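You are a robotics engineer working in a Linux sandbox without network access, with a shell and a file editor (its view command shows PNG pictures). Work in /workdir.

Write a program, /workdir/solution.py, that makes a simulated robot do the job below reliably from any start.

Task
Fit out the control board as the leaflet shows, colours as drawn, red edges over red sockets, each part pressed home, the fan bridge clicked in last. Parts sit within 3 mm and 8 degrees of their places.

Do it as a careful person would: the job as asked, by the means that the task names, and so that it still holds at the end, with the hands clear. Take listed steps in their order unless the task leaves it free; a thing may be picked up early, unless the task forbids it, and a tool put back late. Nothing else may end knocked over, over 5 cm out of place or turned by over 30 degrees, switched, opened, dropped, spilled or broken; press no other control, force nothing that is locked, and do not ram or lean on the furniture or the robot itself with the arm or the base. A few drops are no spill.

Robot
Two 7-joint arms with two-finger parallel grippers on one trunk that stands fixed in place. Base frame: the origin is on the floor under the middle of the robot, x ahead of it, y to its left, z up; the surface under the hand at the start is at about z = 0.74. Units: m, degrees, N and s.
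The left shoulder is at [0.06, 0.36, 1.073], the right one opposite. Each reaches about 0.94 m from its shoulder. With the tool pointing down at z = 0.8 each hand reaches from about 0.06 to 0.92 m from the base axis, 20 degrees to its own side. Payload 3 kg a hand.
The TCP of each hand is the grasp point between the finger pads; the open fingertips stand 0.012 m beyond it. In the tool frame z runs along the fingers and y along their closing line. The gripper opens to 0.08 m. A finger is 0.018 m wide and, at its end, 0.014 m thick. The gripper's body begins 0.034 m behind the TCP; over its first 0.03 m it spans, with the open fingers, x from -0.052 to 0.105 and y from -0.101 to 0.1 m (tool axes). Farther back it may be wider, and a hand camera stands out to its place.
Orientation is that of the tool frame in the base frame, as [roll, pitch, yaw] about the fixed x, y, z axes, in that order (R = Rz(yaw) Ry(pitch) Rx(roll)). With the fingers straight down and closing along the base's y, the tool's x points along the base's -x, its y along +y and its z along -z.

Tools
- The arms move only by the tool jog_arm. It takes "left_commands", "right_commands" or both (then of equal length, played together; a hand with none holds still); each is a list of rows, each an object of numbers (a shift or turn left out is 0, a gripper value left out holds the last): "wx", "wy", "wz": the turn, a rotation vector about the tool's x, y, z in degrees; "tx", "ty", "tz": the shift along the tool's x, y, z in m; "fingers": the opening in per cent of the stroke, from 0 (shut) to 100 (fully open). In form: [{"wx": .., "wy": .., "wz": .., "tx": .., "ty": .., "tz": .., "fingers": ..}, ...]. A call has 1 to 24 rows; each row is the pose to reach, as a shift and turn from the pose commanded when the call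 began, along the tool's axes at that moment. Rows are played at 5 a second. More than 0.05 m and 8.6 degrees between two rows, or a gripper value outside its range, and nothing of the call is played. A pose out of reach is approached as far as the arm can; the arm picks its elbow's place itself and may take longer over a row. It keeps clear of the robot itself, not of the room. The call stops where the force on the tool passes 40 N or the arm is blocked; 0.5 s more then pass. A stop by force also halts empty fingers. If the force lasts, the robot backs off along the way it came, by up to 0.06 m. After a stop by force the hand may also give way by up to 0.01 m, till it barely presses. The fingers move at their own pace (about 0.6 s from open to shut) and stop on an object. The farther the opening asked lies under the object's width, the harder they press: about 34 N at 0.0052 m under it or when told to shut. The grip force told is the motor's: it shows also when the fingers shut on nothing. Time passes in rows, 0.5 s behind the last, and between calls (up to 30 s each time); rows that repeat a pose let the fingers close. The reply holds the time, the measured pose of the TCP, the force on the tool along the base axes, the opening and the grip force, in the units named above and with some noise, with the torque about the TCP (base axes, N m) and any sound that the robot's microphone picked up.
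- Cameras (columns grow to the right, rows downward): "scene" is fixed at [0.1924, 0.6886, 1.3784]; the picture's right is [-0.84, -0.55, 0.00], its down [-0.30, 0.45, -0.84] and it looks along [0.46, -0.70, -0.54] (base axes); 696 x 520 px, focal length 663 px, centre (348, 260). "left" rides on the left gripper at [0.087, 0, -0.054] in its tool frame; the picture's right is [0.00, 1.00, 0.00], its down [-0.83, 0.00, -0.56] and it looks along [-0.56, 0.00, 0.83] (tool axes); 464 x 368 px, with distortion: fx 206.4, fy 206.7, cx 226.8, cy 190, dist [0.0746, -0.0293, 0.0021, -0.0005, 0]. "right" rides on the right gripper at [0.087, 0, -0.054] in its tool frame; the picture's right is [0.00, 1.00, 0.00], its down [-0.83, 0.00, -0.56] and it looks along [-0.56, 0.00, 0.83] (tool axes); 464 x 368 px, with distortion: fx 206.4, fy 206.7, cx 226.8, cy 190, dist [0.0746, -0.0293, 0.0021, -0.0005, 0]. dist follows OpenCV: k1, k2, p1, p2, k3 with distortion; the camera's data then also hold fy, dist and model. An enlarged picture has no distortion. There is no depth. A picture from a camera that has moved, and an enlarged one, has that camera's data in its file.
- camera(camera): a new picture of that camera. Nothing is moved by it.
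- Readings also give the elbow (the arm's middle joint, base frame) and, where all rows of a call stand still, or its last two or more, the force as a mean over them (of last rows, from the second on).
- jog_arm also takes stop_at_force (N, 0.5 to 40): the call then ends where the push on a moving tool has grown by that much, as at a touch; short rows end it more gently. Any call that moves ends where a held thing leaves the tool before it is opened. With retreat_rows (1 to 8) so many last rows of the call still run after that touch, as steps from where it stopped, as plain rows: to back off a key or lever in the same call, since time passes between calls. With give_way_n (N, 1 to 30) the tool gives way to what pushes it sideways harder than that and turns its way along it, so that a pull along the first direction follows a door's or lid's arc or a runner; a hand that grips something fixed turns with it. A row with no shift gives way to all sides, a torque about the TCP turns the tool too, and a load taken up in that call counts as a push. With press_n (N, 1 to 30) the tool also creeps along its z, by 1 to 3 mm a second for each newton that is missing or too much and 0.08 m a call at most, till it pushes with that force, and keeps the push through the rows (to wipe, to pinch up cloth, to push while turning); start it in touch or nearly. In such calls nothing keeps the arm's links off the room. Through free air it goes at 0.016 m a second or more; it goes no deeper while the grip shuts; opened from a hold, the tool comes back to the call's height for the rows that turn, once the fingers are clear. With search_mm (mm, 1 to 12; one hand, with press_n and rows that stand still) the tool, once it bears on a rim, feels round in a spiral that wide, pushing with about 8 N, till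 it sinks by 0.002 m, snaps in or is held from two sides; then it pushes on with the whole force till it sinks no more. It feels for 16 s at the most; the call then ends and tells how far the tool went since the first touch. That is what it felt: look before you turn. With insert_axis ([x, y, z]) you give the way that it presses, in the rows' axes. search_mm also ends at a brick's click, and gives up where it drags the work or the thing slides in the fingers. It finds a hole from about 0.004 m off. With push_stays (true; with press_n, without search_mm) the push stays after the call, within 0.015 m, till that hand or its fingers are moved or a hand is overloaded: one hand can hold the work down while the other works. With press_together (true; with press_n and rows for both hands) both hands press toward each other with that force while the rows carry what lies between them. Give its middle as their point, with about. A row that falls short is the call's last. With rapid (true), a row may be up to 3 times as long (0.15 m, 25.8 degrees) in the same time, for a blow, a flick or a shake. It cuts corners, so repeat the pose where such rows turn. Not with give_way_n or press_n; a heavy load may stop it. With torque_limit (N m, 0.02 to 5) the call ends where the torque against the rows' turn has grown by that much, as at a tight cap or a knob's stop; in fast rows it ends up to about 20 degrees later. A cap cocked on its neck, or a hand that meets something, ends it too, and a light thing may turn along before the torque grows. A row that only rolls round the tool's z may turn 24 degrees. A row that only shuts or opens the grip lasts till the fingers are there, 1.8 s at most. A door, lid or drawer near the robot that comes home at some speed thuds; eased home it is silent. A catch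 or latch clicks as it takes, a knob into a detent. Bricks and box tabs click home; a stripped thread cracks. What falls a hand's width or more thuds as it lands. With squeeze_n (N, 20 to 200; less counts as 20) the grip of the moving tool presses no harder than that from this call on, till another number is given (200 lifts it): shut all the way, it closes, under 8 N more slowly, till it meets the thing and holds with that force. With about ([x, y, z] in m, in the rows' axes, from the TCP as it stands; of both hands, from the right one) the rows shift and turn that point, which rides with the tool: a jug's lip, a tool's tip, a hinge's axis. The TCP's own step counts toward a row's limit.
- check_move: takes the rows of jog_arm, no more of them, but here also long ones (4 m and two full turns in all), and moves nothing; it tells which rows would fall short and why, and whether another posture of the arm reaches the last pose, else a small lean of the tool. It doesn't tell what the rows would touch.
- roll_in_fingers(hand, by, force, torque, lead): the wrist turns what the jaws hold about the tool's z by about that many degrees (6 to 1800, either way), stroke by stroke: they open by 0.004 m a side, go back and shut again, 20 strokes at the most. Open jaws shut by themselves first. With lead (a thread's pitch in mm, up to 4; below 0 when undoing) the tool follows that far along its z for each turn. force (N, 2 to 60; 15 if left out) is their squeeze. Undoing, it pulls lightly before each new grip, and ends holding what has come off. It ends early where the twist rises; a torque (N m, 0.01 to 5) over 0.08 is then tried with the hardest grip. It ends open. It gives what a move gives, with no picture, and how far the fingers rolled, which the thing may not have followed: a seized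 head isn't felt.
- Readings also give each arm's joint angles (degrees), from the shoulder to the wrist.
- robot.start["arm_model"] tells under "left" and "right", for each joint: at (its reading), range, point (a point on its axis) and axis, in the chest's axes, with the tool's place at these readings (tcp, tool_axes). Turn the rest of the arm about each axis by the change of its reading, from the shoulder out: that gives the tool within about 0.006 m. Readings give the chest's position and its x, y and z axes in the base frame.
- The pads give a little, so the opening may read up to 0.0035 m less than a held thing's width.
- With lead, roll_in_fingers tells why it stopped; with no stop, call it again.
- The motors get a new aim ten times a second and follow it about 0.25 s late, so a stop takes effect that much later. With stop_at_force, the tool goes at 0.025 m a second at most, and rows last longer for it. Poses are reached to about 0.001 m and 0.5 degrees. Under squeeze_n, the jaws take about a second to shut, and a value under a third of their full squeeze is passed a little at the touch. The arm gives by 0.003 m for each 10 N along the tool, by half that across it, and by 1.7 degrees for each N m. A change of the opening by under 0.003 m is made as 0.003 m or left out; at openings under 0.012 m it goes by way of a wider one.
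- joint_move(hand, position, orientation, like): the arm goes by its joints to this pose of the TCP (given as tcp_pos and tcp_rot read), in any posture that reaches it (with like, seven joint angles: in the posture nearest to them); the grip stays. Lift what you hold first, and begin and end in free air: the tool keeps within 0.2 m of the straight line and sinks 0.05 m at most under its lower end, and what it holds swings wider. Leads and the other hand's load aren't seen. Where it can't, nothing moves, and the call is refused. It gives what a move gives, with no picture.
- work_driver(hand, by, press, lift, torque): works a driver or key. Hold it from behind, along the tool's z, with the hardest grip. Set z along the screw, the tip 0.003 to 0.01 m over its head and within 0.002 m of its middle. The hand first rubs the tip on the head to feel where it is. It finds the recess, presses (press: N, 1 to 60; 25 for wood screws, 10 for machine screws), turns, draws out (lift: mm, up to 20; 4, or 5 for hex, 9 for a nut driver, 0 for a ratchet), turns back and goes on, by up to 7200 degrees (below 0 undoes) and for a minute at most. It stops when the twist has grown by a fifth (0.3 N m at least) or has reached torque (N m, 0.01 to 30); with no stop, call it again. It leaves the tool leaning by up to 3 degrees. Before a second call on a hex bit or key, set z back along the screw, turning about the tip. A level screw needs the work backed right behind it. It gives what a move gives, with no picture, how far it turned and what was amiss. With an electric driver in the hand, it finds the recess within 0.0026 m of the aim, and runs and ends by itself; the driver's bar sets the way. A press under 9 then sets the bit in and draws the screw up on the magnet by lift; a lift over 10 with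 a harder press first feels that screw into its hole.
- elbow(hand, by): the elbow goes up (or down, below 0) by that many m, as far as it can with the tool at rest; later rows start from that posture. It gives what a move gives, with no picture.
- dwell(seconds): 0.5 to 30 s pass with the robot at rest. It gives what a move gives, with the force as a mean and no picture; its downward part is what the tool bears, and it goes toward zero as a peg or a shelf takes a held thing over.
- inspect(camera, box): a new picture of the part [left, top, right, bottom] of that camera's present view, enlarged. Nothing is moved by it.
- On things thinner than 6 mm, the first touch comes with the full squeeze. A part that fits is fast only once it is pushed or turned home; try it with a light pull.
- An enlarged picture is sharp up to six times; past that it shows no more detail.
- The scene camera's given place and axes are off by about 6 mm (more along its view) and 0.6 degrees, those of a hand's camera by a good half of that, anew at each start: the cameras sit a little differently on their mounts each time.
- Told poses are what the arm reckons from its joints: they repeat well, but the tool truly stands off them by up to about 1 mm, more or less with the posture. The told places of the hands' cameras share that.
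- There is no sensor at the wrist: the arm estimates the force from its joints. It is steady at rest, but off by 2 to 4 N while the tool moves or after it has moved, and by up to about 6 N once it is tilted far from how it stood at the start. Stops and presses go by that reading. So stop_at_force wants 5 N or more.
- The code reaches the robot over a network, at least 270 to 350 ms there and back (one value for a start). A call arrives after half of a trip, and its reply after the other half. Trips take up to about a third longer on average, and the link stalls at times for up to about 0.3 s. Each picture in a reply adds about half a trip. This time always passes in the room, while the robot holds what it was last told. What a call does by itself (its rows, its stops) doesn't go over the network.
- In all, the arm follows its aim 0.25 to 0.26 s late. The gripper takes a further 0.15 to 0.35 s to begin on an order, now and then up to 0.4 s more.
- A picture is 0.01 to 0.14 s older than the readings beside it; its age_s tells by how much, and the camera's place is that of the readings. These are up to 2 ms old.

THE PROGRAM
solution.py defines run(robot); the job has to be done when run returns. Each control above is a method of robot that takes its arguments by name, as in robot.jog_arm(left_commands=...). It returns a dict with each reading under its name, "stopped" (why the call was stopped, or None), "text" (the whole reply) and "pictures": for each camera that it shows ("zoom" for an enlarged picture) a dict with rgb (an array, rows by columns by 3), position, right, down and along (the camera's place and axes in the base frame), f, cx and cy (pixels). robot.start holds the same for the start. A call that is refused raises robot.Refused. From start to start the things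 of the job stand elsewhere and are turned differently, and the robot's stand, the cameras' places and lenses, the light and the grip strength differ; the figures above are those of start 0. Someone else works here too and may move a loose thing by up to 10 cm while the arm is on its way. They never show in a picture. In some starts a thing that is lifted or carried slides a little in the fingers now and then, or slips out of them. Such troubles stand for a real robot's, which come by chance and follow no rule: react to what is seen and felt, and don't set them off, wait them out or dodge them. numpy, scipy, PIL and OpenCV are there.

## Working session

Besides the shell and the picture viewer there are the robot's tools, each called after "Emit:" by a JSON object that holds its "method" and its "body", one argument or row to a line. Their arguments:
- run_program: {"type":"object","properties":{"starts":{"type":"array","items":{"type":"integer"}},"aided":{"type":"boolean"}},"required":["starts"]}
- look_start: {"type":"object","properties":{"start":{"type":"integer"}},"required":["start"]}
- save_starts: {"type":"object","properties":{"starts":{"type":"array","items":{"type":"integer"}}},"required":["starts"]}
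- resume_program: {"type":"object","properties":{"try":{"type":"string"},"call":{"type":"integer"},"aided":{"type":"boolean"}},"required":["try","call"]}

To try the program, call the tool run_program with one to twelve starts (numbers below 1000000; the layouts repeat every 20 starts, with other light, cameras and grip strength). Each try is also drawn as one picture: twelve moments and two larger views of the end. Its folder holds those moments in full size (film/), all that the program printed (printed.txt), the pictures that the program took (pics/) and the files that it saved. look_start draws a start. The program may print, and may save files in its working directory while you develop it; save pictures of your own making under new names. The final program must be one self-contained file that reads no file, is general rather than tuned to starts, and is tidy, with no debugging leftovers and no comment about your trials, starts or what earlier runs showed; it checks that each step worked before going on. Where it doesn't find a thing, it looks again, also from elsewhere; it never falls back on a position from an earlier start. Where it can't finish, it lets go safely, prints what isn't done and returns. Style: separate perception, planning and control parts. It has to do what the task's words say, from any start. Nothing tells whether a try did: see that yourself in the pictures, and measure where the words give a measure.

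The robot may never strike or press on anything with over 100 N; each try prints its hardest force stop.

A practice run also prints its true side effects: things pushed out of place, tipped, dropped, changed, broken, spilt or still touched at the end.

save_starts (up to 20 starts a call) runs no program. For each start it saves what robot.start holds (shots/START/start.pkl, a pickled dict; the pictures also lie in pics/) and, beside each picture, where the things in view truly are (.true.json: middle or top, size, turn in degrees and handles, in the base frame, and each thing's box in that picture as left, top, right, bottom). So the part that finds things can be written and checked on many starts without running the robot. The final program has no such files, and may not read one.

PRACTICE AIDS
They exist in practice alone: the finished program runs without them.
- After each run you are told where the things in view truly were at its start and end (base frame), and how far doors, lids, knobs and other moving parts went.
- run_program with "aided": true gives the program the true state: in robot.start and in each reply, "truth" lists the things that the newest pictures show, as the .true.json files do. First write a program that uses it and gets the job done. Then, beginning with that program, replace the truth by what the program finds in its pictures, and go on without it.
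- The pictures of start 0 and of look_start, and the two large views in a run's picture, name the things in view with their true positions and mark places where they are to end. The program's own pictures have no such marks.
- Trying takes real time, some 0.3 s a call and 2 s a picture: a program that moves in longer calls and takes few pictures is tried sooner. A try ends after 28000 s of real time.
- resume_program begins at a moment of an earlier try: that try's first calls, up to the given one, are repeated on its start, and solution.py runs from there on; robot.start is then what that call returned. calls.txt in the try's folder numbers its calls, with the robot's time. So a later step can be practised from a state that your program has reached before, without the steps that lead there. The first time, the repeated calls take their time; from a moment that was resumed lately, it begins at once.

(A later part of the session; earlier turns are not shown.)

```bash
cd /workdir; cat src/00_head.py src/10_shape.py src/12_things.py
```

```text
"""Fits out the control board as the leaflet shows.

Every part is found by colour, measured by fitting its shape to enlarged pictures, turned upright
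by passing it from hand to hand where it lies on its side, and pressed into its socket.

Parts of this file: geometry, shapes, perception, planning, control, the job.
"""
import copy
import functools
import itertools
from dataclasses import dataclass, field

import cv2
import numpy as np
from scipy.spatial import ConvexHull
from scipy.spatial.transform import Rotation

MM = 0.001
TABLE = 0.74
HANDS = ("left", "right")
OTHER = {"left": "right", "right": "left"}
SIDE = {"left": 1, "right": -1}
UP = np.array([0.0, 0.0, 1.0])


class Trouble(Exception):
    """A step did not work; the job decides whether to try it again."""


# ======================================================================================
# Geometry
# ======================================================================================

def turn(axis, degrees):
    return Rotation.from_euler(axis, degrees, degrees=True).as_matrix()


def pose(position=(0, 0, 0), rotation=None):
    T = np.eye(4)
    T[:3, 3] = position
    if rotation is not None:
        T[:3, :3] = rotation
    return T


def inverse(T):
    return pose(-T[:3, :3].T @ T[:3, 3], T[:3, :3].T)


def apply(T, points):
    """Points moved by a pose, or by each of a stack of poses."""
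    if T.ndim == 3:
        return np.asarray(points) @ T[:, :3, :3].transpose(0, 2, 1) + T[:, None, :3, 3]
    return np.asarray(points) @ T[:3, :3].T + T[:3, 3]


def shifted(T, shift):
    return pose(T[:3, 3] + shift, T[:3, :3])


def twist(step):
    """The pose of a shift (first three numbers) and a rotation vector (last three)."""
    return pose(step[:3], Rotation.from_rotvec(step[3:]).as_matrix())


def step_of(T):
    return np.r_[T[:3, 3], Rotation.from_matrix(T[:3, :3]).as_rotvec()]


def backed(T, by):
    """A tool's pose drawn back along its own fingers."""
    return T @ pose([0, 0, -by])


def angle_of(R):
    return float(np.degrees(np.arccos(np.clip((np.trace(R[:3, :3]) - 1) / 2, -1, 1))))


def angle_between(a, b):
    return float(np.degrees(np.arccos(np.clip(unit(a) @ unit(b), -1, 1))))


def unit(v):
    v = np.asarray(v, float)
    return v / (np.linalg.norm(v, axis=-1, keepdims=True) + 1e-12)


def distance(a, b):
    return float(np.linalg.norm(np.asarray(a) - np.asarray(b)))


def alike(A, B, shift, degrees):
    """Whether two poses differ by less than this."""
    return distance(A[:3, 3], B[:3, 3]) < shift and angle_of(inverse(A) @ B) < degrees


def axes(y, z):
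    """The rotation with this z axis whose y axis is nearest to the given one."""
    z = unit(z)
    x = unit(np.cross(y, z))
    return np.column_stack([x, np.cross(z, x), z])


DOWN = np.diag([-1.0, 1.0, -1.0])
HALF_TURN = np.diag([-1.0, -1.0, 1.0, 1.0])


# ======================================================================================
# Shapes
# ======================================================================================

COLOURS = ("none", "blue", "green", "red", "orange", "gold", "purple", "black", "pale")
NONE, BLUE, GREEN, RED, ORANGE, GOLD, PURPLE, BLACK, PALE = range(len(COLOURS))
SLABS = np.array([[1, 0, 0], [0, 1, 0], [0, 0, 1], [1, 1, 0], [1, -1, 0],
                  [1, 0, 1], [1, 0, -1], [0, 1, 1], [0, 1, -1]], float)


def box(x, y, z, colour=NONE, bevel=0.0):
    """A box from its ranges in mm; a single number is a width about zero."""
    ranges = [(-r / 2, r / 2) if np.isscalar(r) else sorted(r) for r in (x, y, z)]
    return np.r_[np.mean(ranges, 1) * MM, np.ptp(ranges, 1) * MM / 2, bevel * MM, colour]


def about(middle, width):
    return middle - width / 2, middle + width / 2


class Shape:
    """A union of bevelled boxes that share their axes; boxes without a colour show no edges.

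    fine is the same shape in more detail, for the last rounds of a fit.
    """

    def __init__(self, boxes, fine=None):
        self.boxes, self.fine = np.array(boxes), fine or self
        self.middle, self.half = self.boxes[:, :3], self.boxes[:, 3:6]
        self.bevel, self.colour = self.boxes[:, 6], self.boxes[:, 7].astype(int)
        reach = self.half @ np.abs(SLABS).T
        reach[:, 3:] -= self.bevel[:, None]
        self.slab_low = self.middle @ SLABS.T - reach
        self.slab_high = self.middle @ SLABS.T + reach
        self.low, self.high = (self.middle - self.half).min(0), (self.middle + self.half).max(0)
        self.centre = (self.low + self.high) / 2
        self.radius = distance(self.low, self.high) / 2
        signs = np.array(list(itertools.product((-1, 1), repeat=3)))
        self.corners = (self.middle[:, None] + signs * self.half[:, None]).reshape(-1, 3)
        self._edges = None

    def cast(self, origin, rays):
        """Depth (inf where it misses) and box number of the first hit of each ray."""
        count = 9 if self.bevel.any() else 3
        along = (rays @ SLABS[:count].T).T
        scale = (1 / np.where(np.abs(along) < 1e-9, 1e-9, along)).astype(np.float32)
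        start = SLABS @ origin
        near = np.zeros((len(self.boxes), len(rays)), np.float32)
        far = np.full_like(near, np.inf)
        for k in range(count):
            a = np.outer((self.slab_low[:, k] - start[k]).astype(np.float32), scale[k])
            b = np.outer((self.slab_high[:, k] - start[k]).astype(np.float32), scale[k])
            np.maximum(near, np.minimum(a, b), out=near)
            np.minimum(far, np.maximum(a, b), out=far)
        near[near > far] = np.inf
        return near.min(0), near.argmin(0)

    def gap(self, points):
        """Distance of each point from the shape, below zero inside it."""
        x, y, z = (np.abs(points[..., k, None] - self.middle[:, k]) - self.half[:, k] for k in range(3))
        outside = np.sqrt(np.maximum(x, 0) ** 2 + np.maximum(y, 0) ** 2 + np.maximum(z, 0) ** 2)
        return (outside + np.minimum(np.maximum(np.maximum(x, y), z), 0)).min(-1)

    def edges(self):
        """Ends of all edges, the normals of the two faces at each, and its box number."""
        if self._edges is None:
            rows, eye = [], np.eye(3)
            for n, (middle, half, bevel) in enumerate(zip(self.middle, self.half, self.bevel)):
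                for i, j, k in itertools.permutations(range(3)):
                    if bevel == 0 and i > j:
                        continue
                    for si, sj in itertools.product((-1, 1), repeat=2):
                        face, other = si * eye[i], sj * eye[j]
                        point = middle + face * half[i] + other * (half[j] - bevel)
                        run = eye[k] * (half[k] - bevel)
                        rows.append(np.r_[point - run, point + run, face, other + face * (bevel > 0), n])
            rows = np.array(rows)
            self._edges = rows[:, 0:3], rows[:, 3:6], rows[:, 6:9], rows[:, 9:12], rows[:, 12].astype(int)
        return self._edges

    def ways_down(self):
        """The directions that can point down while the shape rests firmly on a level surface."""
        ways, corners = np.unique(ConvexHull(self.corners).equations[:, :3].round(4), axis=0), self.corners - self.centre
        tipped = turn("yz", [(10, around) for around in range(0, 360, 5)])[:, :, 2]
        return [way for way in ways
                if (corners @ axes(way + [0.3, 0.5, 0.7], way) @ tipped.T).max(0).min() > (corners @ way).max()]

    def skin(self, spacing):
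        """Points all over the surface, about so far apart."""
        points = []
        for middle, half in zip(self.middle, self.half):
            ticks = [np.linspace(-1, 1, int(np.ceil(2 * h / spacing)) + 1) for h in half]
            grid = np.stack(np.meshgrid(*ticks), -1).reshape(-1, 3)
            points.append(middle + grid[np.abs(grid).max(1) > 0.999] * half)
        return np.concatenate(points)



@dataclass(eq=False)
class Kind:
    """A kind of part. Its frame has z up and lies where the part meets the rim of its socket."""
    name: str
    shape: Shape
    colour: int
    holds: list
    either_way: bool


def module(row, width, colour, body, fine=None):
    """A small circuit board with a red edge on two rows of pins."""
    pins = [box(about(side * row / 2, 0.82), about((n - 3.5) * 2.54, 0.82), (-6.1, 0), GOLD)
            for side in (-1, 1) for n in range(8)]
    return Shape(body + [box((3.25 - width / 2, width / 2), 22.75, (2.3, 4), colour),
                         box((-0.3 - width / 2, 3.25 - width / 2), 23.1, (2.3, 4.05), RED),
                         box(about(-row / 2, 2.5), 18.85, (0, 2.3), RED),
                         box(about(row / 2, 2.5), 18.85, (0, 2.3), BLACK)] + pins, fine)


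def driver(name, colour):
    sink = box(12.15, 12.75, (4, 17.45), colour)
    fins = [box(about(n * 2.73, 1.24), 12.75, (6.95, 17.45), colour) for n in range(-2, 3)]
    fine = module(12.85, 18.45, PALE, fins + [box(12.15, 12.75, (4, 6.95), colour)])
    return Kind(name, module(12.85, 18.45, PALE, [sink], fine), colour, [sink, box(18.8, 23, (2.4, 4))], False)


def radio():
    can = box(16.1, 18.1, (4, 13.35), PALE, 0.8)
    return Kind("radio module", module(20, 25.6, BLUE, [can]), BLUE, [can, box(26, 23, (2.4, 4))], False)


def relay():
    body = box(21.95, 15.95, (0, 23.9), ORANGE, 1)
    blades = [box(about(x, 0.75), about(y, 4.2), (-7.9, 0), GOLD) for x in (-6, 6) for y in (-3.25, 3.25)]
    return Kind("relay", Shape([body] + blades), ORANGE, [body], True)


def plug():
    body, nose = box(15.6, (-10.5, 3.8), (0, 14), GREEN, 0.7), box(14, 6.6, (-7, 0.7), GREEN)
    tip = box(14, 6.6, (-8, -3), GREEN, 1)
    windows = [box(about(x, 3.4), (-10.7, -9.8), (3.1, 6.5), BLACK) for x in (-5.1, 0, 5.1)]
    screws = [box(about(x, 3), about(-5, 3), (13.5, 14.3)) for x in (-5.1, 0, 5.1)]
    return Kind("terminal plug", Shape([body, nose, tip] + windows + screws), GREEN, [body, nose], False)


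def fuse(name, colour):
    body, cap = box(17.9, 3.95, (0, 10.2), colour, 0.3), box(19.2, 5.25, (10.2, 12.55), colour, 0.5)
    blades = [box(about(x, 5.2), 0.7, (-6.5, 0)) for x in (-4.7, 4.7)]
    return Kind(name, Shape([body, cap] + blades), colour, [box(19.2, 5.25, (1, 12.55))], True)


def stick():
    body = box(17, 8, (0, 30.15), PURPLE, 1.5)
    return Kind("firmware stick", Shape([body, box(12, 4.5, (-10.5, 0), PALE)]), PURPLE, [body], True)


def bridge():
    boxes = []
    for side in (-1, 1):
        boxes += [box((side * 47, side * 83.8), 41.9, (25.9, 29.5), ORANGE, 0.5),
                  box(94, (side * 18.2, side * 20.95), (25.9, 29.5), ORANGE, 0.5),
                  box(about(side * 25, 40.1), 40.1, (29.5, 40), BLACK, 0.8),
                  box(about(side * 80, 8.1), 20, (-6, 25.9), ORANGE, 0.3)]
    ends = [box((side * 48, side * 74), 41.9, (25.9, 29.5)) for side in (-1, 1)]
    return Kind("fan bridge", Shape(boxes), ORANGE, [box(90, 41.9, (25.9, 40))] + ends, True)


BLUE_DRIVER, GOLD_DRIVER = driver("blue stepper driver", BLUE), driver("gold stepper driver", GOLD)
RED_FUSE, YELLOW_FUSE = fuse("red fuse", RED), fuse("yellow fuse", GOLD)
RADIO, RELAY, PLUG, STICK, BRIDGE = radio(), relay(), plug(), stick(), bridge()
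STEPS = [BLUE_DRIVER] * 3 + [GOLD_DRIVER, RADIO, RELAY, PLUG, PLUG, YELLOW_FUSE, RED_FUSE, STICK, BRIDGE]

PCB_TOP = 18.0
SOCKET_HEIGHT = {"driver": 7.4, "radio": 7.4, "relay": 8.8, "plug": 8.8, "fuse": 9.0, "stick": 12.8, "bridge": 7.7}
BOARD_SOCKETS = ([("driver", x, 40) for x in (-48, -16, 16, 48)] + [("radio", 40, -4), ("relay", -62, -2)]
                 + [("plug", x, -49) for x in (-76, -38)] + [("fuse", x, -49) for x in (4, 42)]
                 + [("stick", 81, -30), ("bridge", 0, 40)])
HOLDER_SOCKETS = {
    "left": [("driver", -52, 28), ("plug", 0, 28), ("driver", 52, 28),
             ("driver", -52, -28), ("plug", 0, -28), ("relay", 52, -28)],
    "right": [("radio", -52, 28), ("fuse", 0, 28), ("fuse", -52, -28), ("driver", 0, -28), ("stick", 52, -28)]}


def socket_boxes(name, x, y, floor, colour=NONE):
    pieces = {"driver": [(-6.38, 5.65, 23.4, RED), (6.38, 5.65, 23.4, BLACK)],
              "radio": [(-10, 5.65, 23.4, RED), (10, 5.65, 23.4, BLACK)],
              "relay": [(-6, 5.6, 15.35, BLACK), (6, 5.6, 15.35, BLACK)],
              "bridge": [(-80, 14.6, 26.55, BLACK), (80, 14.6, 26.55, BLACK)],
              "plug": [(0, 18.2, 11, NONE)], "fuse": [(0, 19.1, 5.7, colour)], "stick": [(0, 16.6, 9.1, NONE)]}
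    return [box(about(x + offset, width), about(y, length), (floor, floor + SOCKET_HEIGHT[name]), paint)
            for offset, width, length, paint in pieces[name]]


def board_shape(fuse_colours=(NONE, NONE)):
    boxes = [box(229.5, 159.5, (0, 7.3), BLUE, 1.5), box(190, 130, (7.3, PCB_TOP - 1.6)),
             box(199.8, 139.8, (PCB_TOP - 1.6, PCB_TOP), GREEN)]
    paints = iter(fuse_colours)
    for name, x, y in BOARD_SOCKETS:
        boxes += socket_boxes(name, x, y, PCB_TOP, next(paints) if name == "fuse" else NONE)
        if name == "plug":
            boxes.append(box(about(x, 18.2), about(y + 6.5, 1.8), (PCB_TOP, PCB_TOP + 13.8)))
    return Shape(boxes)


def holder_shape(side):
    return Shape([box(160, 110, (0, 4))] + [b for s in HOLDER_SOCKETS[side] for b in socket_boxes(*s, 4)])


CAPACITORS = Shape([box(about(x, 7), about(19, 7), (PCB_TOP, PCB_TOP + 9)) for x in (-64, -32, 0, 32, 64)])
TABLE_TOP = Shape([box(3000, 3000, (-200, 0))])
WALLS = Shape([box(3000, (-900, -590), (0, 1500)), box((420, 900), 3000, (0, 1500))])
LEAFLET = Shape([box(424, (-2, 305), (-8, 1))])
LEAFLET_LEAN = pose(rotation=turn("x", 60))
LEAFLET_PRINT = ["..++......................+........",
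                 ".+#####++.+++++...........+++++....",
                 ".+######+.+++++++++..+....++++++++.",
                 ".+######..++++++++++++++..++++++++.",
                 "...+++#+.+++++++++++++++++++++++++.",
                 ".............+++.+++++++++++++++++.",
                 "........++......+++...+++++......+.",
                 ".......+++......++....+++++......+.",
                 "............+++++++++++++++++......",
                 "...+++.....+++++++++++++++++++++...",
                 "...++++++..+++++++++++++++++++++...",
                 "...++++++.++++++++++++++++++++++...",
                 "..+++++++.++++++++++++++++++++++...",
                 "..+++++++...++++++..++++++.++++....",
                 ".+......+....+++...................",
                 "............#####++.....########...",
                 "...+#++....+#######+....#+####+#...",
                 "..++++++...#########....########...",
                 "..++++++...########+....########...",
                 ".+++++++...++######+....########...",
                 "....++++........+++.....########..."]

MOUNT = pose([0.087, 0, -0.0536], axes([-0.8275, 0, -0.5615], [-0.5615, 0, 0.8275]))
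STROKE, FINGERTIP = 0.08, 0.0122
PALM = Shape([box(42, 202, (-60, -34)), box(62, 206, (-100, -60)), box((-52, -20), 42, (-72, -42)),
              box((78, 108), 30, (-80, -47)), box((30, 80), 16, (-96, -62))])


def fingers(opening):
    near = opening / MM / 2
    return Shape([box(width, (side * (near + inner), side * (near + outer)), reach) for side in (-1, 1)
                  for width, inner, outer, reach in ((17.6, 0, 14, (-6, 12.2)), (19, 7, 19, (-14, -6)),
                                                     (21, 11, 26, (-34, -14)))])


def pads(opening):
    """The black finger pads, as far as they show the hand's camera clean edges."""
    near = opening / MM / 2
    return Shape([box(width, (side * (near + inner), side * (near + outer)), reach, colour) for side in (-1, 1)
                  for width, inner, outer, reach, colour in ((17.4, 2, 9.46, (-5.2, 10.05), BLACK),
                                                             (17.6, -0.5, 2, (-5.4, 11), NONE),
                                                             (19, 7.6, 22, (-30, -4.8), NONE))])
```

```bash
cd /workdir; cat src/20_view.py src/22_fit.py src/24_search.py
```

```text
# ======================================================================================
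# Perception: pictures and colours
# ======================================================================================

def ramp(value, zero, one):
    return np.clip((value - zero) / (one - zero), 0, 1)


def colour_maps(rgb):
    """For each pixel, how well it agrees with each of the named colours (0 to 1)."""
    hsv = cv2.cvtColor(rgb, cv2.COLOR_RGB2HSV)
    hue, saturation, value = hsv[..., 0], hsv[..., 1], hsv[..., 2]
    vivid = ramp(saturation, 0.28, 0.48) * ramp(saturation * value, 0.02, 0.06)
    warm = ramp(saturation, 0.36, 0.56) * ramp(saturation * value, 0.03, 0.08)

    def band(middle, width, fade):
        return ramp(np.abs((hue - middle + 180) % 360 - 180), width + fade, width)

    maps = np.zeros(rgb.shape[:2] + (len(COLOURS),), np.float32)
    maps[..., BLUE] = vivid * band(222, 20, 14)
    maps[..., GREEN] = vivid * band(132, 35, 20)
    maps[..., RED] = vivid * band(355, 14, 8)
    maps[..., ORANGE] = warm * band(22, 9, 8)
    maps[..., GOLD] = warm * band(46, 14, 8)
    maps[..., PURPLE] = vivid * band(275, 22, 14)
    coloured = maps.max(2)
    maps[..., BLACK] = (1 - coloured) * ramp(value, 0.48, 0.28)
    maps[..., PALE] = (1 - coloured) * ramp(value, 0.10, 0.24)
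    maps[..., NONE] = 1 - coloured
    return maps


class View:
    """A picture without distortion, with the pose of its camera."""

    def __init__(self, picture, correction=None, balance=(1, 1, 1)):
        rgb = np.asarray(picture["rgb"])
        self.open = np.ones(rgb.shape[:2], np.float32)
        self.f, self.centre = picture["f"], np.array([picture["cx"], picture["cy"]]) - 0.5
        if picture.get("dist") is not None:
            lens = np.array([[self.f, 0, self.centre[0]], [0, picture["fy"], self.centre[1]], [0, 0, 1]])
            plain = lens.copy()
            plain[1, 1] = self.f
            rgb, inside = (cv2.undistort(image, lens, np.asarray(picture["dist"], float), None, plain)
                           for image in (rgb, self.open))
            self.open = cv2.erode(np.float32(inside > 0.99), np.ones((3, 3)))
        self.rgb = rgb.astype(np.float32) / 255 * np.float32(balance)
        self.size = np.array(rgb.shape[1::-1])
        self.told = pose(picture["position"], axes(picture["down"], picture["along"]))
        self.camera = self.told if correction is None else self.told @ correction
        self.colours = colour_maps(cv2.GaussianBlur(self.rgb, (0, 0), 0.8))
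        self.expected = np.zeros_like(self.colours)
        self.hidden_by = []
        self._blurred = {}

    def blurred(self, sigma):
        if sigma not in self._blurred:
            self._blurred[sigma] = cv2.GaussianBlur(np.sqrt(self.rgb), (0, 0), sigma)
        return self._blurred[sigma]

    def pixels(self, points, frame=None):
        """Where points lie in the picture; they are given in the base frame or in that of a thing."""
        local = apply(inverse(self.camera) @ (np.eye(4) if frame is None else frame), points)
        return local[..., :2] / np.maximum(local[..., 2:], 1e-4) * self.f + self.centre

    def rays(self, pixels):
        flat = (np.asarray(pixels, float) - self.centre) / self.f
        return np.concatenate([flat, np.ones_like(flat[..., :1])], -1) @ self.camera[:3, :3].T

    def on_level(self, pixels, height):
        rays = self.rays(pixels)
        return self.camera[:3, 3] + rays * (height - self.camera[2, 3]) / np.minimum(rays[..., 2:], -1e-3)

    def inside(self, pixels, margin=0):
        return ((pixels >= margin) & (pixels <= self.size - 1 - margin)).all(-1)

    def cast(self, shape, frame, pixels):
        back = inverse(frame)
        return shape.cast(apply(back, self.camera[:3, 3]), self.rays(pixels) @ back[:3, :3].T)

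    def silhouette(self, shape, frame, grow=0.0):
        """For each pixel, the number of the last box of the shape that covers it, or -1."""
        numbers = np.full(self.open.shape, -1, np.int32)
        signs = np.array(list(itertools.product((-1, -0.5, 0, 0.5, 1), repeat=3)))
        to_camera = inverse(self.camera) @ frame
        for number, (middle, half) in enumerate(zip(shape.middle, shape.half)):
            points = middle + signs * (half + grow)
            points = points[apply(to_camera, points)[:, 2] > 0.015]
            if len(points) > 2:
                cv2.fillConvexPoly(numbers, cv2.convexHull(np.rint(self.pixels(points, frame)).astype(np.int32)), number)
        return numbers

    def expect(self, shape, frame, grow, any_colour):
        """Notes a known thing, so that its colours are not taken for those of another."""
        numbers = self.silhouette(shape, frame)
        size = 2 * int(grow * self.f / distance(apply(frame, shape.centre), self.camera[:3, 3]) + 1.5) + 1
        for colour in [None] if any_colour else set(shape.colour):
            mask = (numbers >= 0) & ((colour is None) | (shape.colour[numbers] == colour))
            mask = cv2.dilate(mask.astype(np.uint8), np.ones((size, size), np.uint8)) > 0
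            self.expected[mask, slice(None) if colour in (None, NONE) else colour] = 1
        self.hidden_by.append((shape, frame))

    def block(self, shape, frame):
        """Notes a piece of the robot that hides what is behind it."""
        self.open[self.silhouette(shape, frame, 0.5 * MM) >= 0] = 0
        self.hidden_by.append((shape, frame))

    def cover(self, pixels):
        """Depth of the nearest thing that is known to stand in the view."""
        depth = np.full(len(pixels), np.inf)
        rays = unit(self.rays(pixels))
        for shape, frame in self.hidden_by:
            near = np.linalg.norm(np.cross(rays, apply(frame, shape.centre) - self.camera[:3, 3]), axis=1) < shape.radius
            if near.any():
                depth[near] = np.minimum(depth[near], self.cast(shape, frame, pixels[near])[0])
        return depth


def sample(image, pixels):
    """Values of an image at a two-dimensional array of places."""
    places = np.ascontiguousarray(pixels, np.float32)
    if image.ndim == 2 or image.shape[2] <= 4:
        return cv2.remap(image, places, None, cv2.INTER_LINEAR, borderMode=cv2.BORDER_REPLICATE)
    at = np.clip(np.rint(places).astype(int), 0, np.array(image.shape[1::-1]) - 1)
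    return image[at[..., 1], at[..., 0]]


# ======================================================================================
# Perception: fitting shapes to edges
# ======================================================================================

@dataclass
class Matches:
    """Points on a shape's edges, and where each was found; faint ones have one colour on both sides."""
    points: np.ndarray
    normals: np.ndarray
    found: np.ndarray
    weights: np.ndarray
    clearness: np.ndarray
    faint: np.ndarray

    def errors(self, view, frame):
        return ((view.pixels(self.points, frame) - self.found) * self.normals).sum(1)


def outline(view, shape, frame, spacing, thinnest, creases=False):
    """Visible points on the shape's edges, their normals in the picture, and the colours on both sides."""
    start, end, face_a, face_b, number = shape.edges()
    eye = apply(inverse(frame), view.camera[:3, 3])
    scale = view.f / distance(eye, shape.centre)
    facing = sum(((eye - start) * face).sum(1) > 0 for face in (face_a, face_b))
    wanted = (facing == 1) | (facing == 2) & creases
    wanted &= ((np.sort(shape.half, 1)[:, 1] * 2 * scale >= thinnest) & (shape.colour != NONE))[number]
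    chosen = np.flatnonzero(wanted)
    a, b = view.pixels(start[chosen], frame), view.pixels(end[chosen], frame)
    counts = np.minimum(np.linalg.norm(b - a, axis=1) / spacing + 0.6, 60).astype(int)
    which = np.repeat(np.arange(len(chosen)), counts)
    share = (np.arange(len(which)) - np.repeat(np.cumsum(counts) - counts, counts) + 0.5) / counts[which]
    edge = chosen[which]
    points = start[edge] + (end[edge] - start[edge]) * share[:, None]
    pixels = view.pixels(points, frame)
    normals = unit((b - a)[which] @ np.array([[0, 1], [-1, 0]]))
    outward = view.pixels(points + (face_a[edge] + face_b[edge]) * 1e-4, frame) - pixels
    normals *= np.where((outward * normals).sum(1) < 0, -1, 1)[:, None]
    depth = apply(inverse(view.camera) @ frame, points)[:, 2]
    keep = np.flatnonzero(view.inside(pixels, 3) & (depth > 0.01))
    if len(keep) == 0:
        return points[keep], pixels[keep], normals[keep], keep, keep
    pixels, normals, depth, edge = pixels[keep], normals[keep], depth[keep], edge[keep]
    sides = np.concatenate([pixels - 0.7 * normals, pixels + 1.2 * normals])
    (near_in, near_out), (box_in, box_out) = (r.reshape(2, -1) for r in view.cast(shape, frame, sides))
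    inner = shape.colour[number[edge]]
    outer = np.where(np.isfinite(near_out), shape.colour[box_out], -1)
    shaded = np.where(facing[edge] == 2, box_out == box_in, creases & (near_out > depth + 0.8 * MM))
    good = (box_in == number[edge]) & np.isfinite(near_in) & (near_out > depth - 3 / scale)
    good &= np.where(inner == outer, shaded, outer != NONE) & (view.cover(pixels) > depth - 2 * MM)
    return points[keep][good], pixels[good], normals[good], inner[good], outer[good]


def match_edges(view, shape, frame, reach):
    """Looks across the outline, up to reach pixels each way, for an edge between the right colours."""
    step, fine = max(1.0, reach / 8), reach <= 4
    points, pixels, normals, inner, outer = outline(view, shape.fine if fine else shape, frame, 5 + step, reach * 0.8, fine)
    if len(points) == 0:
        return Matches(points, normals, pixels, np.zeros(0), np.zeros(0), inner == outer)
    count = int(np.ceil(reach / step))
    offsets = np.arange(-count - 3, count + 4) * step
    lines = pixels[:, None] + offsets[None, :, None] * normals[:, None]
    profile = sample(view.blurred(round(0.7 * step, 1)), lines)
    slope = np.linalg.norm(profile[:, 2:] - profile[:, :-2], axis=2)
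    colours = sample(view.colours, lines)
    row = np.arange(len(points))
    own = colours[row, :, inner]
    beyond = np.where(outer[:, None] >= 0, 0.3 + 0.7 * colours[row, :, outer], 1.0)
    beyond = beyond * (1 - np.where((inner >= PALE) | (inner == outer), 0, 0.7)[:, None] * own)
    fits = ((0.15 if fine else 0.05) + (own[:, :-6] + own[:, 1:-5]) / 2) * (beyond[:, 5:-1] + beyond[:, 6:]) / 2
    before, here, after = slope[:, 1:-3], slope[:, 2:-2], slope[:, 3:-1]
    quality = fits * here / (here + 0.08) * ((here >= before) & (here >= after))
    best = (quality * np.exp(-0.5 * (offsets[3:-3] / reach) ** 2)).argmax(1)
    low, top, high = before[row, best], here[row, best], after[row, best]
    between = np.clip((high - low) / (2 * (2 * top - low - high) + 1e-6), -0.5, 0.5)
    found = pixels + (offsets[3:-3][best] + between * step)[:, None] * normals
    weights = quality[row, best] * view.inside(found, 2)
    clearness = ramp(top, 0.012, 0.04) * (0.6 + 0.4 * ramp(fits[row, best], 0.15, 0.4)) * (weights > 0)
    return Matches(points, normals, found, weights, clearness, inner == outer)


def descend(errors, count, weights, soft, prior, rounds=3):
    """Robust Gauss-Newton steps on count small numbers; prior gives further residuals."""
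    x = np.zeros(count)
    probes = np.eye(count) * 1e-5
    now, held = errors(x), prior(x)
    jacobian = np.column_stack([(errors(p) - now) / 1e-5 for p in probes])
    prior_jacobian = np.column_stack([(prior(p) - held) / 1e-5 for p in probes])
    for _ in range(rounds):
        w = weights / (1 + ((now + jacobian @ x) / soft) ** 2) ** 2 / soft ** 2
        normal = jacobian.T @ (jacobian * w[:, None]) + prior_jacobian.T @ prior_jacobian
        x = -np.linalg.solve(normal, jacobian.T @ (w * now) + prior_jacobian.T @ held)
    return x



def fit_shape(views, shapes, frame, reaches, hold=None, play=0.0):
    """Moves a shape (or one for each view) till its outlines lie on the edges in all views.

    hold(frame) gives residuals to keep small; play is how far each camera may stand off its given place.
    Returns the pose, and the pose as each view sees it.
    """
    shapes = shapes if isinstance(shapes, list) else [shapes] * len(views)
    to_centre, radius = pose(shapes[0].centre), shapes[0].radius
    offsets = np.zeros((len(views), 3))
    spread = play * np.array([1, 1, 3])

    def moved(x):
        middle = frame @ to_centre @ twist(x[:6]) @ inverse(to_centre)
        nudges = offsets + x[6:].reshape(-1, 3) if play else offsets
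        return middle, [shifted(middle, view.camera[:3, :3] @ n) for view, n in zip(views, nudges)], nudges

    def errors(x):
        return np.concatenate([m.errors(view, T) for m, view, T in zip(matches, views, moved(x)[1])])

    def prior(x):
        middle, _, nudges = moved(x)
        return np.r_[x[:3] / (1.5 * MM), x[3:6] * radius / (1.5 * MM),
                     (nudges / spread).ravel() if play else [], [] if hold is None else hold(middle)]

    count = 6 + (offsets.size if play else 0)
    seen = [frame] * len(views)
    for reach in reaches:
        matches = [match_edges(view, shape, T, reach) for view, shape, T in zip(views, shapes, seen)]
        weights = np.concatenate([m.weights for m in matches])
        if weights.sum() < 1:
            break
        frame, seen, offsets = moved(descend(errors, count, weights, max(0.8, reach / 2.5), prior))
    return frame, seen


def held_near(expected, shift, degrees, frame_of_axes=None):
    """A hold for fit_shape: the spread of the shift and of the turn from a pose, along the axes of a frame."""
    along = np.eye(3) if frame_of_axes is None else frame_of_axes[:3, :3]

    def hold(frame):
        spin = Rotation.from_matrix(frame[:3, :3] @ expected[:3, :3].T).as_rotvec(degrees=True)
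        return np.r_[(frame[:3, 3] - expected[:3, 3]) @ along / shift, spin @ along / degrees]
    return hold


def edge_support(views, shape, seen):
    """The share of the outline that has an edge right on it, and the length by which found edges outdo missing ones."""
    hits, length = [], 0.0
    for view, frame in zip(views, seen):
        matches = match_edges(view, shape, frame, 3)
        found = (np.abs(matches.errors(view, frame)) < 1.5) * matches.clearness
        hits.append(found[~matches.faint])
        length += (found - 0.4).sum() * 6 * distance(apply(frame, shape.centre), view.camera[:3, 3]) / view.f
    hits = np.concatenate(hits)
    return float(hits.sum() / (len(hits) + 5)), length / len(views)


# ======================================================================================
# Perception: finding how a part lies
# ======================================================================================

@dataclass
class Match:
    """A pose of a part, with the shares of its outline and of its colours that the pictures bear out."""
    frame: np.ndarray
    seen: list
    support: float
    colour: float
    score: float

    @property
    def good(self):
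        return self.support > 0.45 and self.colour > 0.3 and self.support + self.colour > 0.95


class Finder:
    """Compares a picture with small drawings of a shape, seen from all sides."""

    CELLS = 22
    WORTH = {BLACK: 0.5, PALE: 0.15, NONE: 0.05}

    def __init__(self, shape):
        self.shape = shape
        self.cell = 2 * np.linalg.norm(shape.corners - shape.centre, axis=1).max() / self.CELLS
        self.palette = sorted(set(shape.colour))
        self.worth = np.float32([self.WORTH.get(colour, 1.0) for colour in self.palette])
        height = np.linspace(-1, 1, 220) * 0.997
        around = np.arange(220) * np.pi * (3 - np.sqrt(5))
        looks = np.column_stack([np.sqrt(1 - height ** 2) * np.cos(around),
                                 np.sqrt(1 - height ** 2) * np.sin(around), height])
        self.sides = [axes(UP, look) for look in looks]
        self.drawings = np.array([self.draw(side).ravel() for side in self.sides])

    def grid(self, cells, fine):
        ticks = (np.arange(cells * fine) + 0.5 - cells * fine / 2) * self.cell / fine
        return np.stack(list(np.meshgrid(ticks, ticks)) + [np.zeros((cells * fine,) * 2)], -1)

    def draw(self, side):
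        away = 0.13 + 2 * self.shape.radius
        rays = (self.grid(self.CELLS, 3).reshape(-1, 3) + [0, 0, away]) @ side.T
        depth, number = self.shape.cast(self.shape.centre - side[:, 2] * away, rays)
        colour = np.where(np.isfinite(depth), self.shape.colour[number], -1)
        share = (colour[:, None] == self.palette).reshape(self.CELLS, 3, self.CELLS, 3, -1)
        return share.mean((1, 3), dtype=np.float32)

    def evidence(self, view, rows=slice(None), columns=slice(None)):
        """For pixels and each colour of the shape: above zero where the shape is likely to show it there."""
        seen = view.colours[rows, columns][..., self.palette]
        fresh = 1 - 0.7 * view.expected[rows, columns][..., self.palette]
        return seen * self.worth * fresh - 0.8 * (1 - seen)

    def guesses(self, view, near, count):
        """The likeliest poses with the middle about at this place, all unlike each other."""
        slack = 5
        scale = view.f / distance(near, view.camera[:3, 3])
        evidence = cv2.GaussianBlur(self.evidence(view) * view.open[..., None], (0, 0), 0.35 * self.cell * scale)
        evidence = evidence.reshape(evidence.shape[:2] + (-1,))
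        facing = axes(view.camera[:3, 1], near - view.camera[:3, 3])
        grid, found = self.grid(self.CELLS + 2 * slack, 1), []
        for roll in range(0, 360, 12):
            plane = pose(near, facing @ turn("z", roll))
            pixels = view.pixels(grid, plane)
            patch = sample(evidence, pixels).reshape(grid.shape[:2] + (-1,)) * view.inside(pixels)[..., None]
            windows = np.lib.stride_tricks.sliding_window_view(patch, (self.CELLS,) * 2, (0, 1))
            scores = windows.transpose(0, 1, 3, 4, 2).reshape((2 * slack + 1) ** 2, -1) @ self.drawings.T
            for side in np.argsort(-scores.max(0))[:25]:
                row, column = divmod(scores[:, side].argmax(), 2 * slack + 1)
                middle = pose(np.array([column - slack, row - slack, 0]) * self.cell, self.sides[side].T)
                found.append((scores[:, side].max(), plane @ middle @ pose(-self.shape.centre)))
        chosen = []
        for _, frame in sorted(found, key=lambda pair: -pair[0]):
            if all(angle_of(frame[:3, :3].T @ other[:3, :3]) > 28 for other in chosen):
                chosen.append(frame)
                if len(chosen) == count:
                    break
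        return chosen

    def rate(self, views, frame, seen):
        """How well a pose explains the pictures."""
        found = agreed = wanted = 0.0
        for view, there in zip(views, seen):
            middle = apply(there, self.shape.centre)
            plane = pose(middle, axes(view.camera[:3, 1], middle - view.camera[:3, 3]))
            pixels = view.pixels(self.grid(self.CELLS, 3).reshape(-1, 3), plane)
            pixels = np.rint(pixels[view.inside(pixels)]).astype(int)
            depth, number = view.cast(self.shape, there, pixels)
            hit = np.isfinite(depth) & (view.cover(pixels) > depth - 2 * MM)
            layer = np.searchsorted(self.palette, self.shape.colour[number[hit]])
            rows, columns = pixels[hit, 1], pixels[hit, 0]
            found += self.evidence(view, rows, columns)[np.arange(len(layer)), layer].sum()
            agreed += view.colours[rows, columns, self.shape.colour[number[hit]]] @ self.worth[layer]
            wanted += self.worth[layer].sum()
        support, length = edge_support(views, self.shape, seen)
        cover = found / len(views) / (3 * self.CELLS) ** 2
        nearness = (0.13 + self.shape.radius) / np.mean([distance(apply(frame, self.shape.centre), view.camera[:3, 3]) for view in views])
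        score = cover * nearness ** 2 + 0.1 * support + 0.012 * length * nearness / self.shape.radius
        return Match(frame, seen, support, agreed / (wanted + 1), score)

    def refine(self, views, frame, reaches, hold=None, play=0.0):
        return self.rate(views, *fit_shape(views, self.shape, frame, reaches, hold, play))

    def near(self, view, frame, hold, span=2):
        """The pose near this one that explains a view best; span is how many small steps it looks aside."""
        scale = view.f / distance(apply(frame, self.shape.centre), view.camera[:3, 3])
        tries = [self.refine([view], frame, np.geomspace(min(3 * MM * scale, 26), 2, 8), hold)]
        for step in sorted(itertools.product(range(-span, span + 1), repeat=2), key=np.linalg.norm):
            if np.linalg.norm(step) > span or max(match.support for match in tries) > 0.88:
                break
            start = shifted(frame, view.camera[:3, :2] @ step * 1.3 * MM)
            tries.append(self.refine([view], start, (10, 7, 5, 4, 3, 2), hold))
        return self.refine([view], max(tries, key=lambda match: match.score).frame, (6, 4, 4, 3, 2), hold)

    def twins(self, frame):
        """The other poses in which the shape's largest box fills about the same room."""
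        body = self.shape.half.prod(1).argmax()
        middle, half = self.shape.middle[body], self.shape.half[body]
        return [frame @ pose(middle, rotation) @ pose(-middle) for rotation in Rotation.create_group("O").as_matrix()
                if angle_of(rotation) > 1 and np.allclose(np.abs(rotation) @ half, half, rtol=0.15)]

    def search(self, views, near, floor=-np.inf):
        """The pose that explains the views best, of those that keep above a floor."""
        def worth(match):
            return match.score - (apply(match.frame, self.shape.corners)[:, 2].min() < floor - 3 * MM)

        tries = []
        for frame in itertools.chain(*zip(*(self.guesses(view, near, 10) for view in views))):
            tries.append(self.refine(views, frame, (30, 20, 14, 9, 6, 4), play=0.7 * MM))
            if len(tries) >= 6 and max(tries, key=worth).support > 0.8:
                break
        tries.sort(key=worth, reverse=True)
        twins = [self.rate(views, frame, [frame] * len(views))
                 for match in (tries[0], max(tries, key=lambda match: match.score)) for frame in self.twins(match.frame)]
        tries = tries[:3] + sorted(twins, key=worth)[-4:]
        best = max((self.refine(views, match.frame, (12, 8, 6, 4, 3, 2), play=0.7 * MM) for match in tries), key=worth)
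        return self.refine(views, best.frame, (8, 6, 4, 3, 2), play=0.7 * MM)
```

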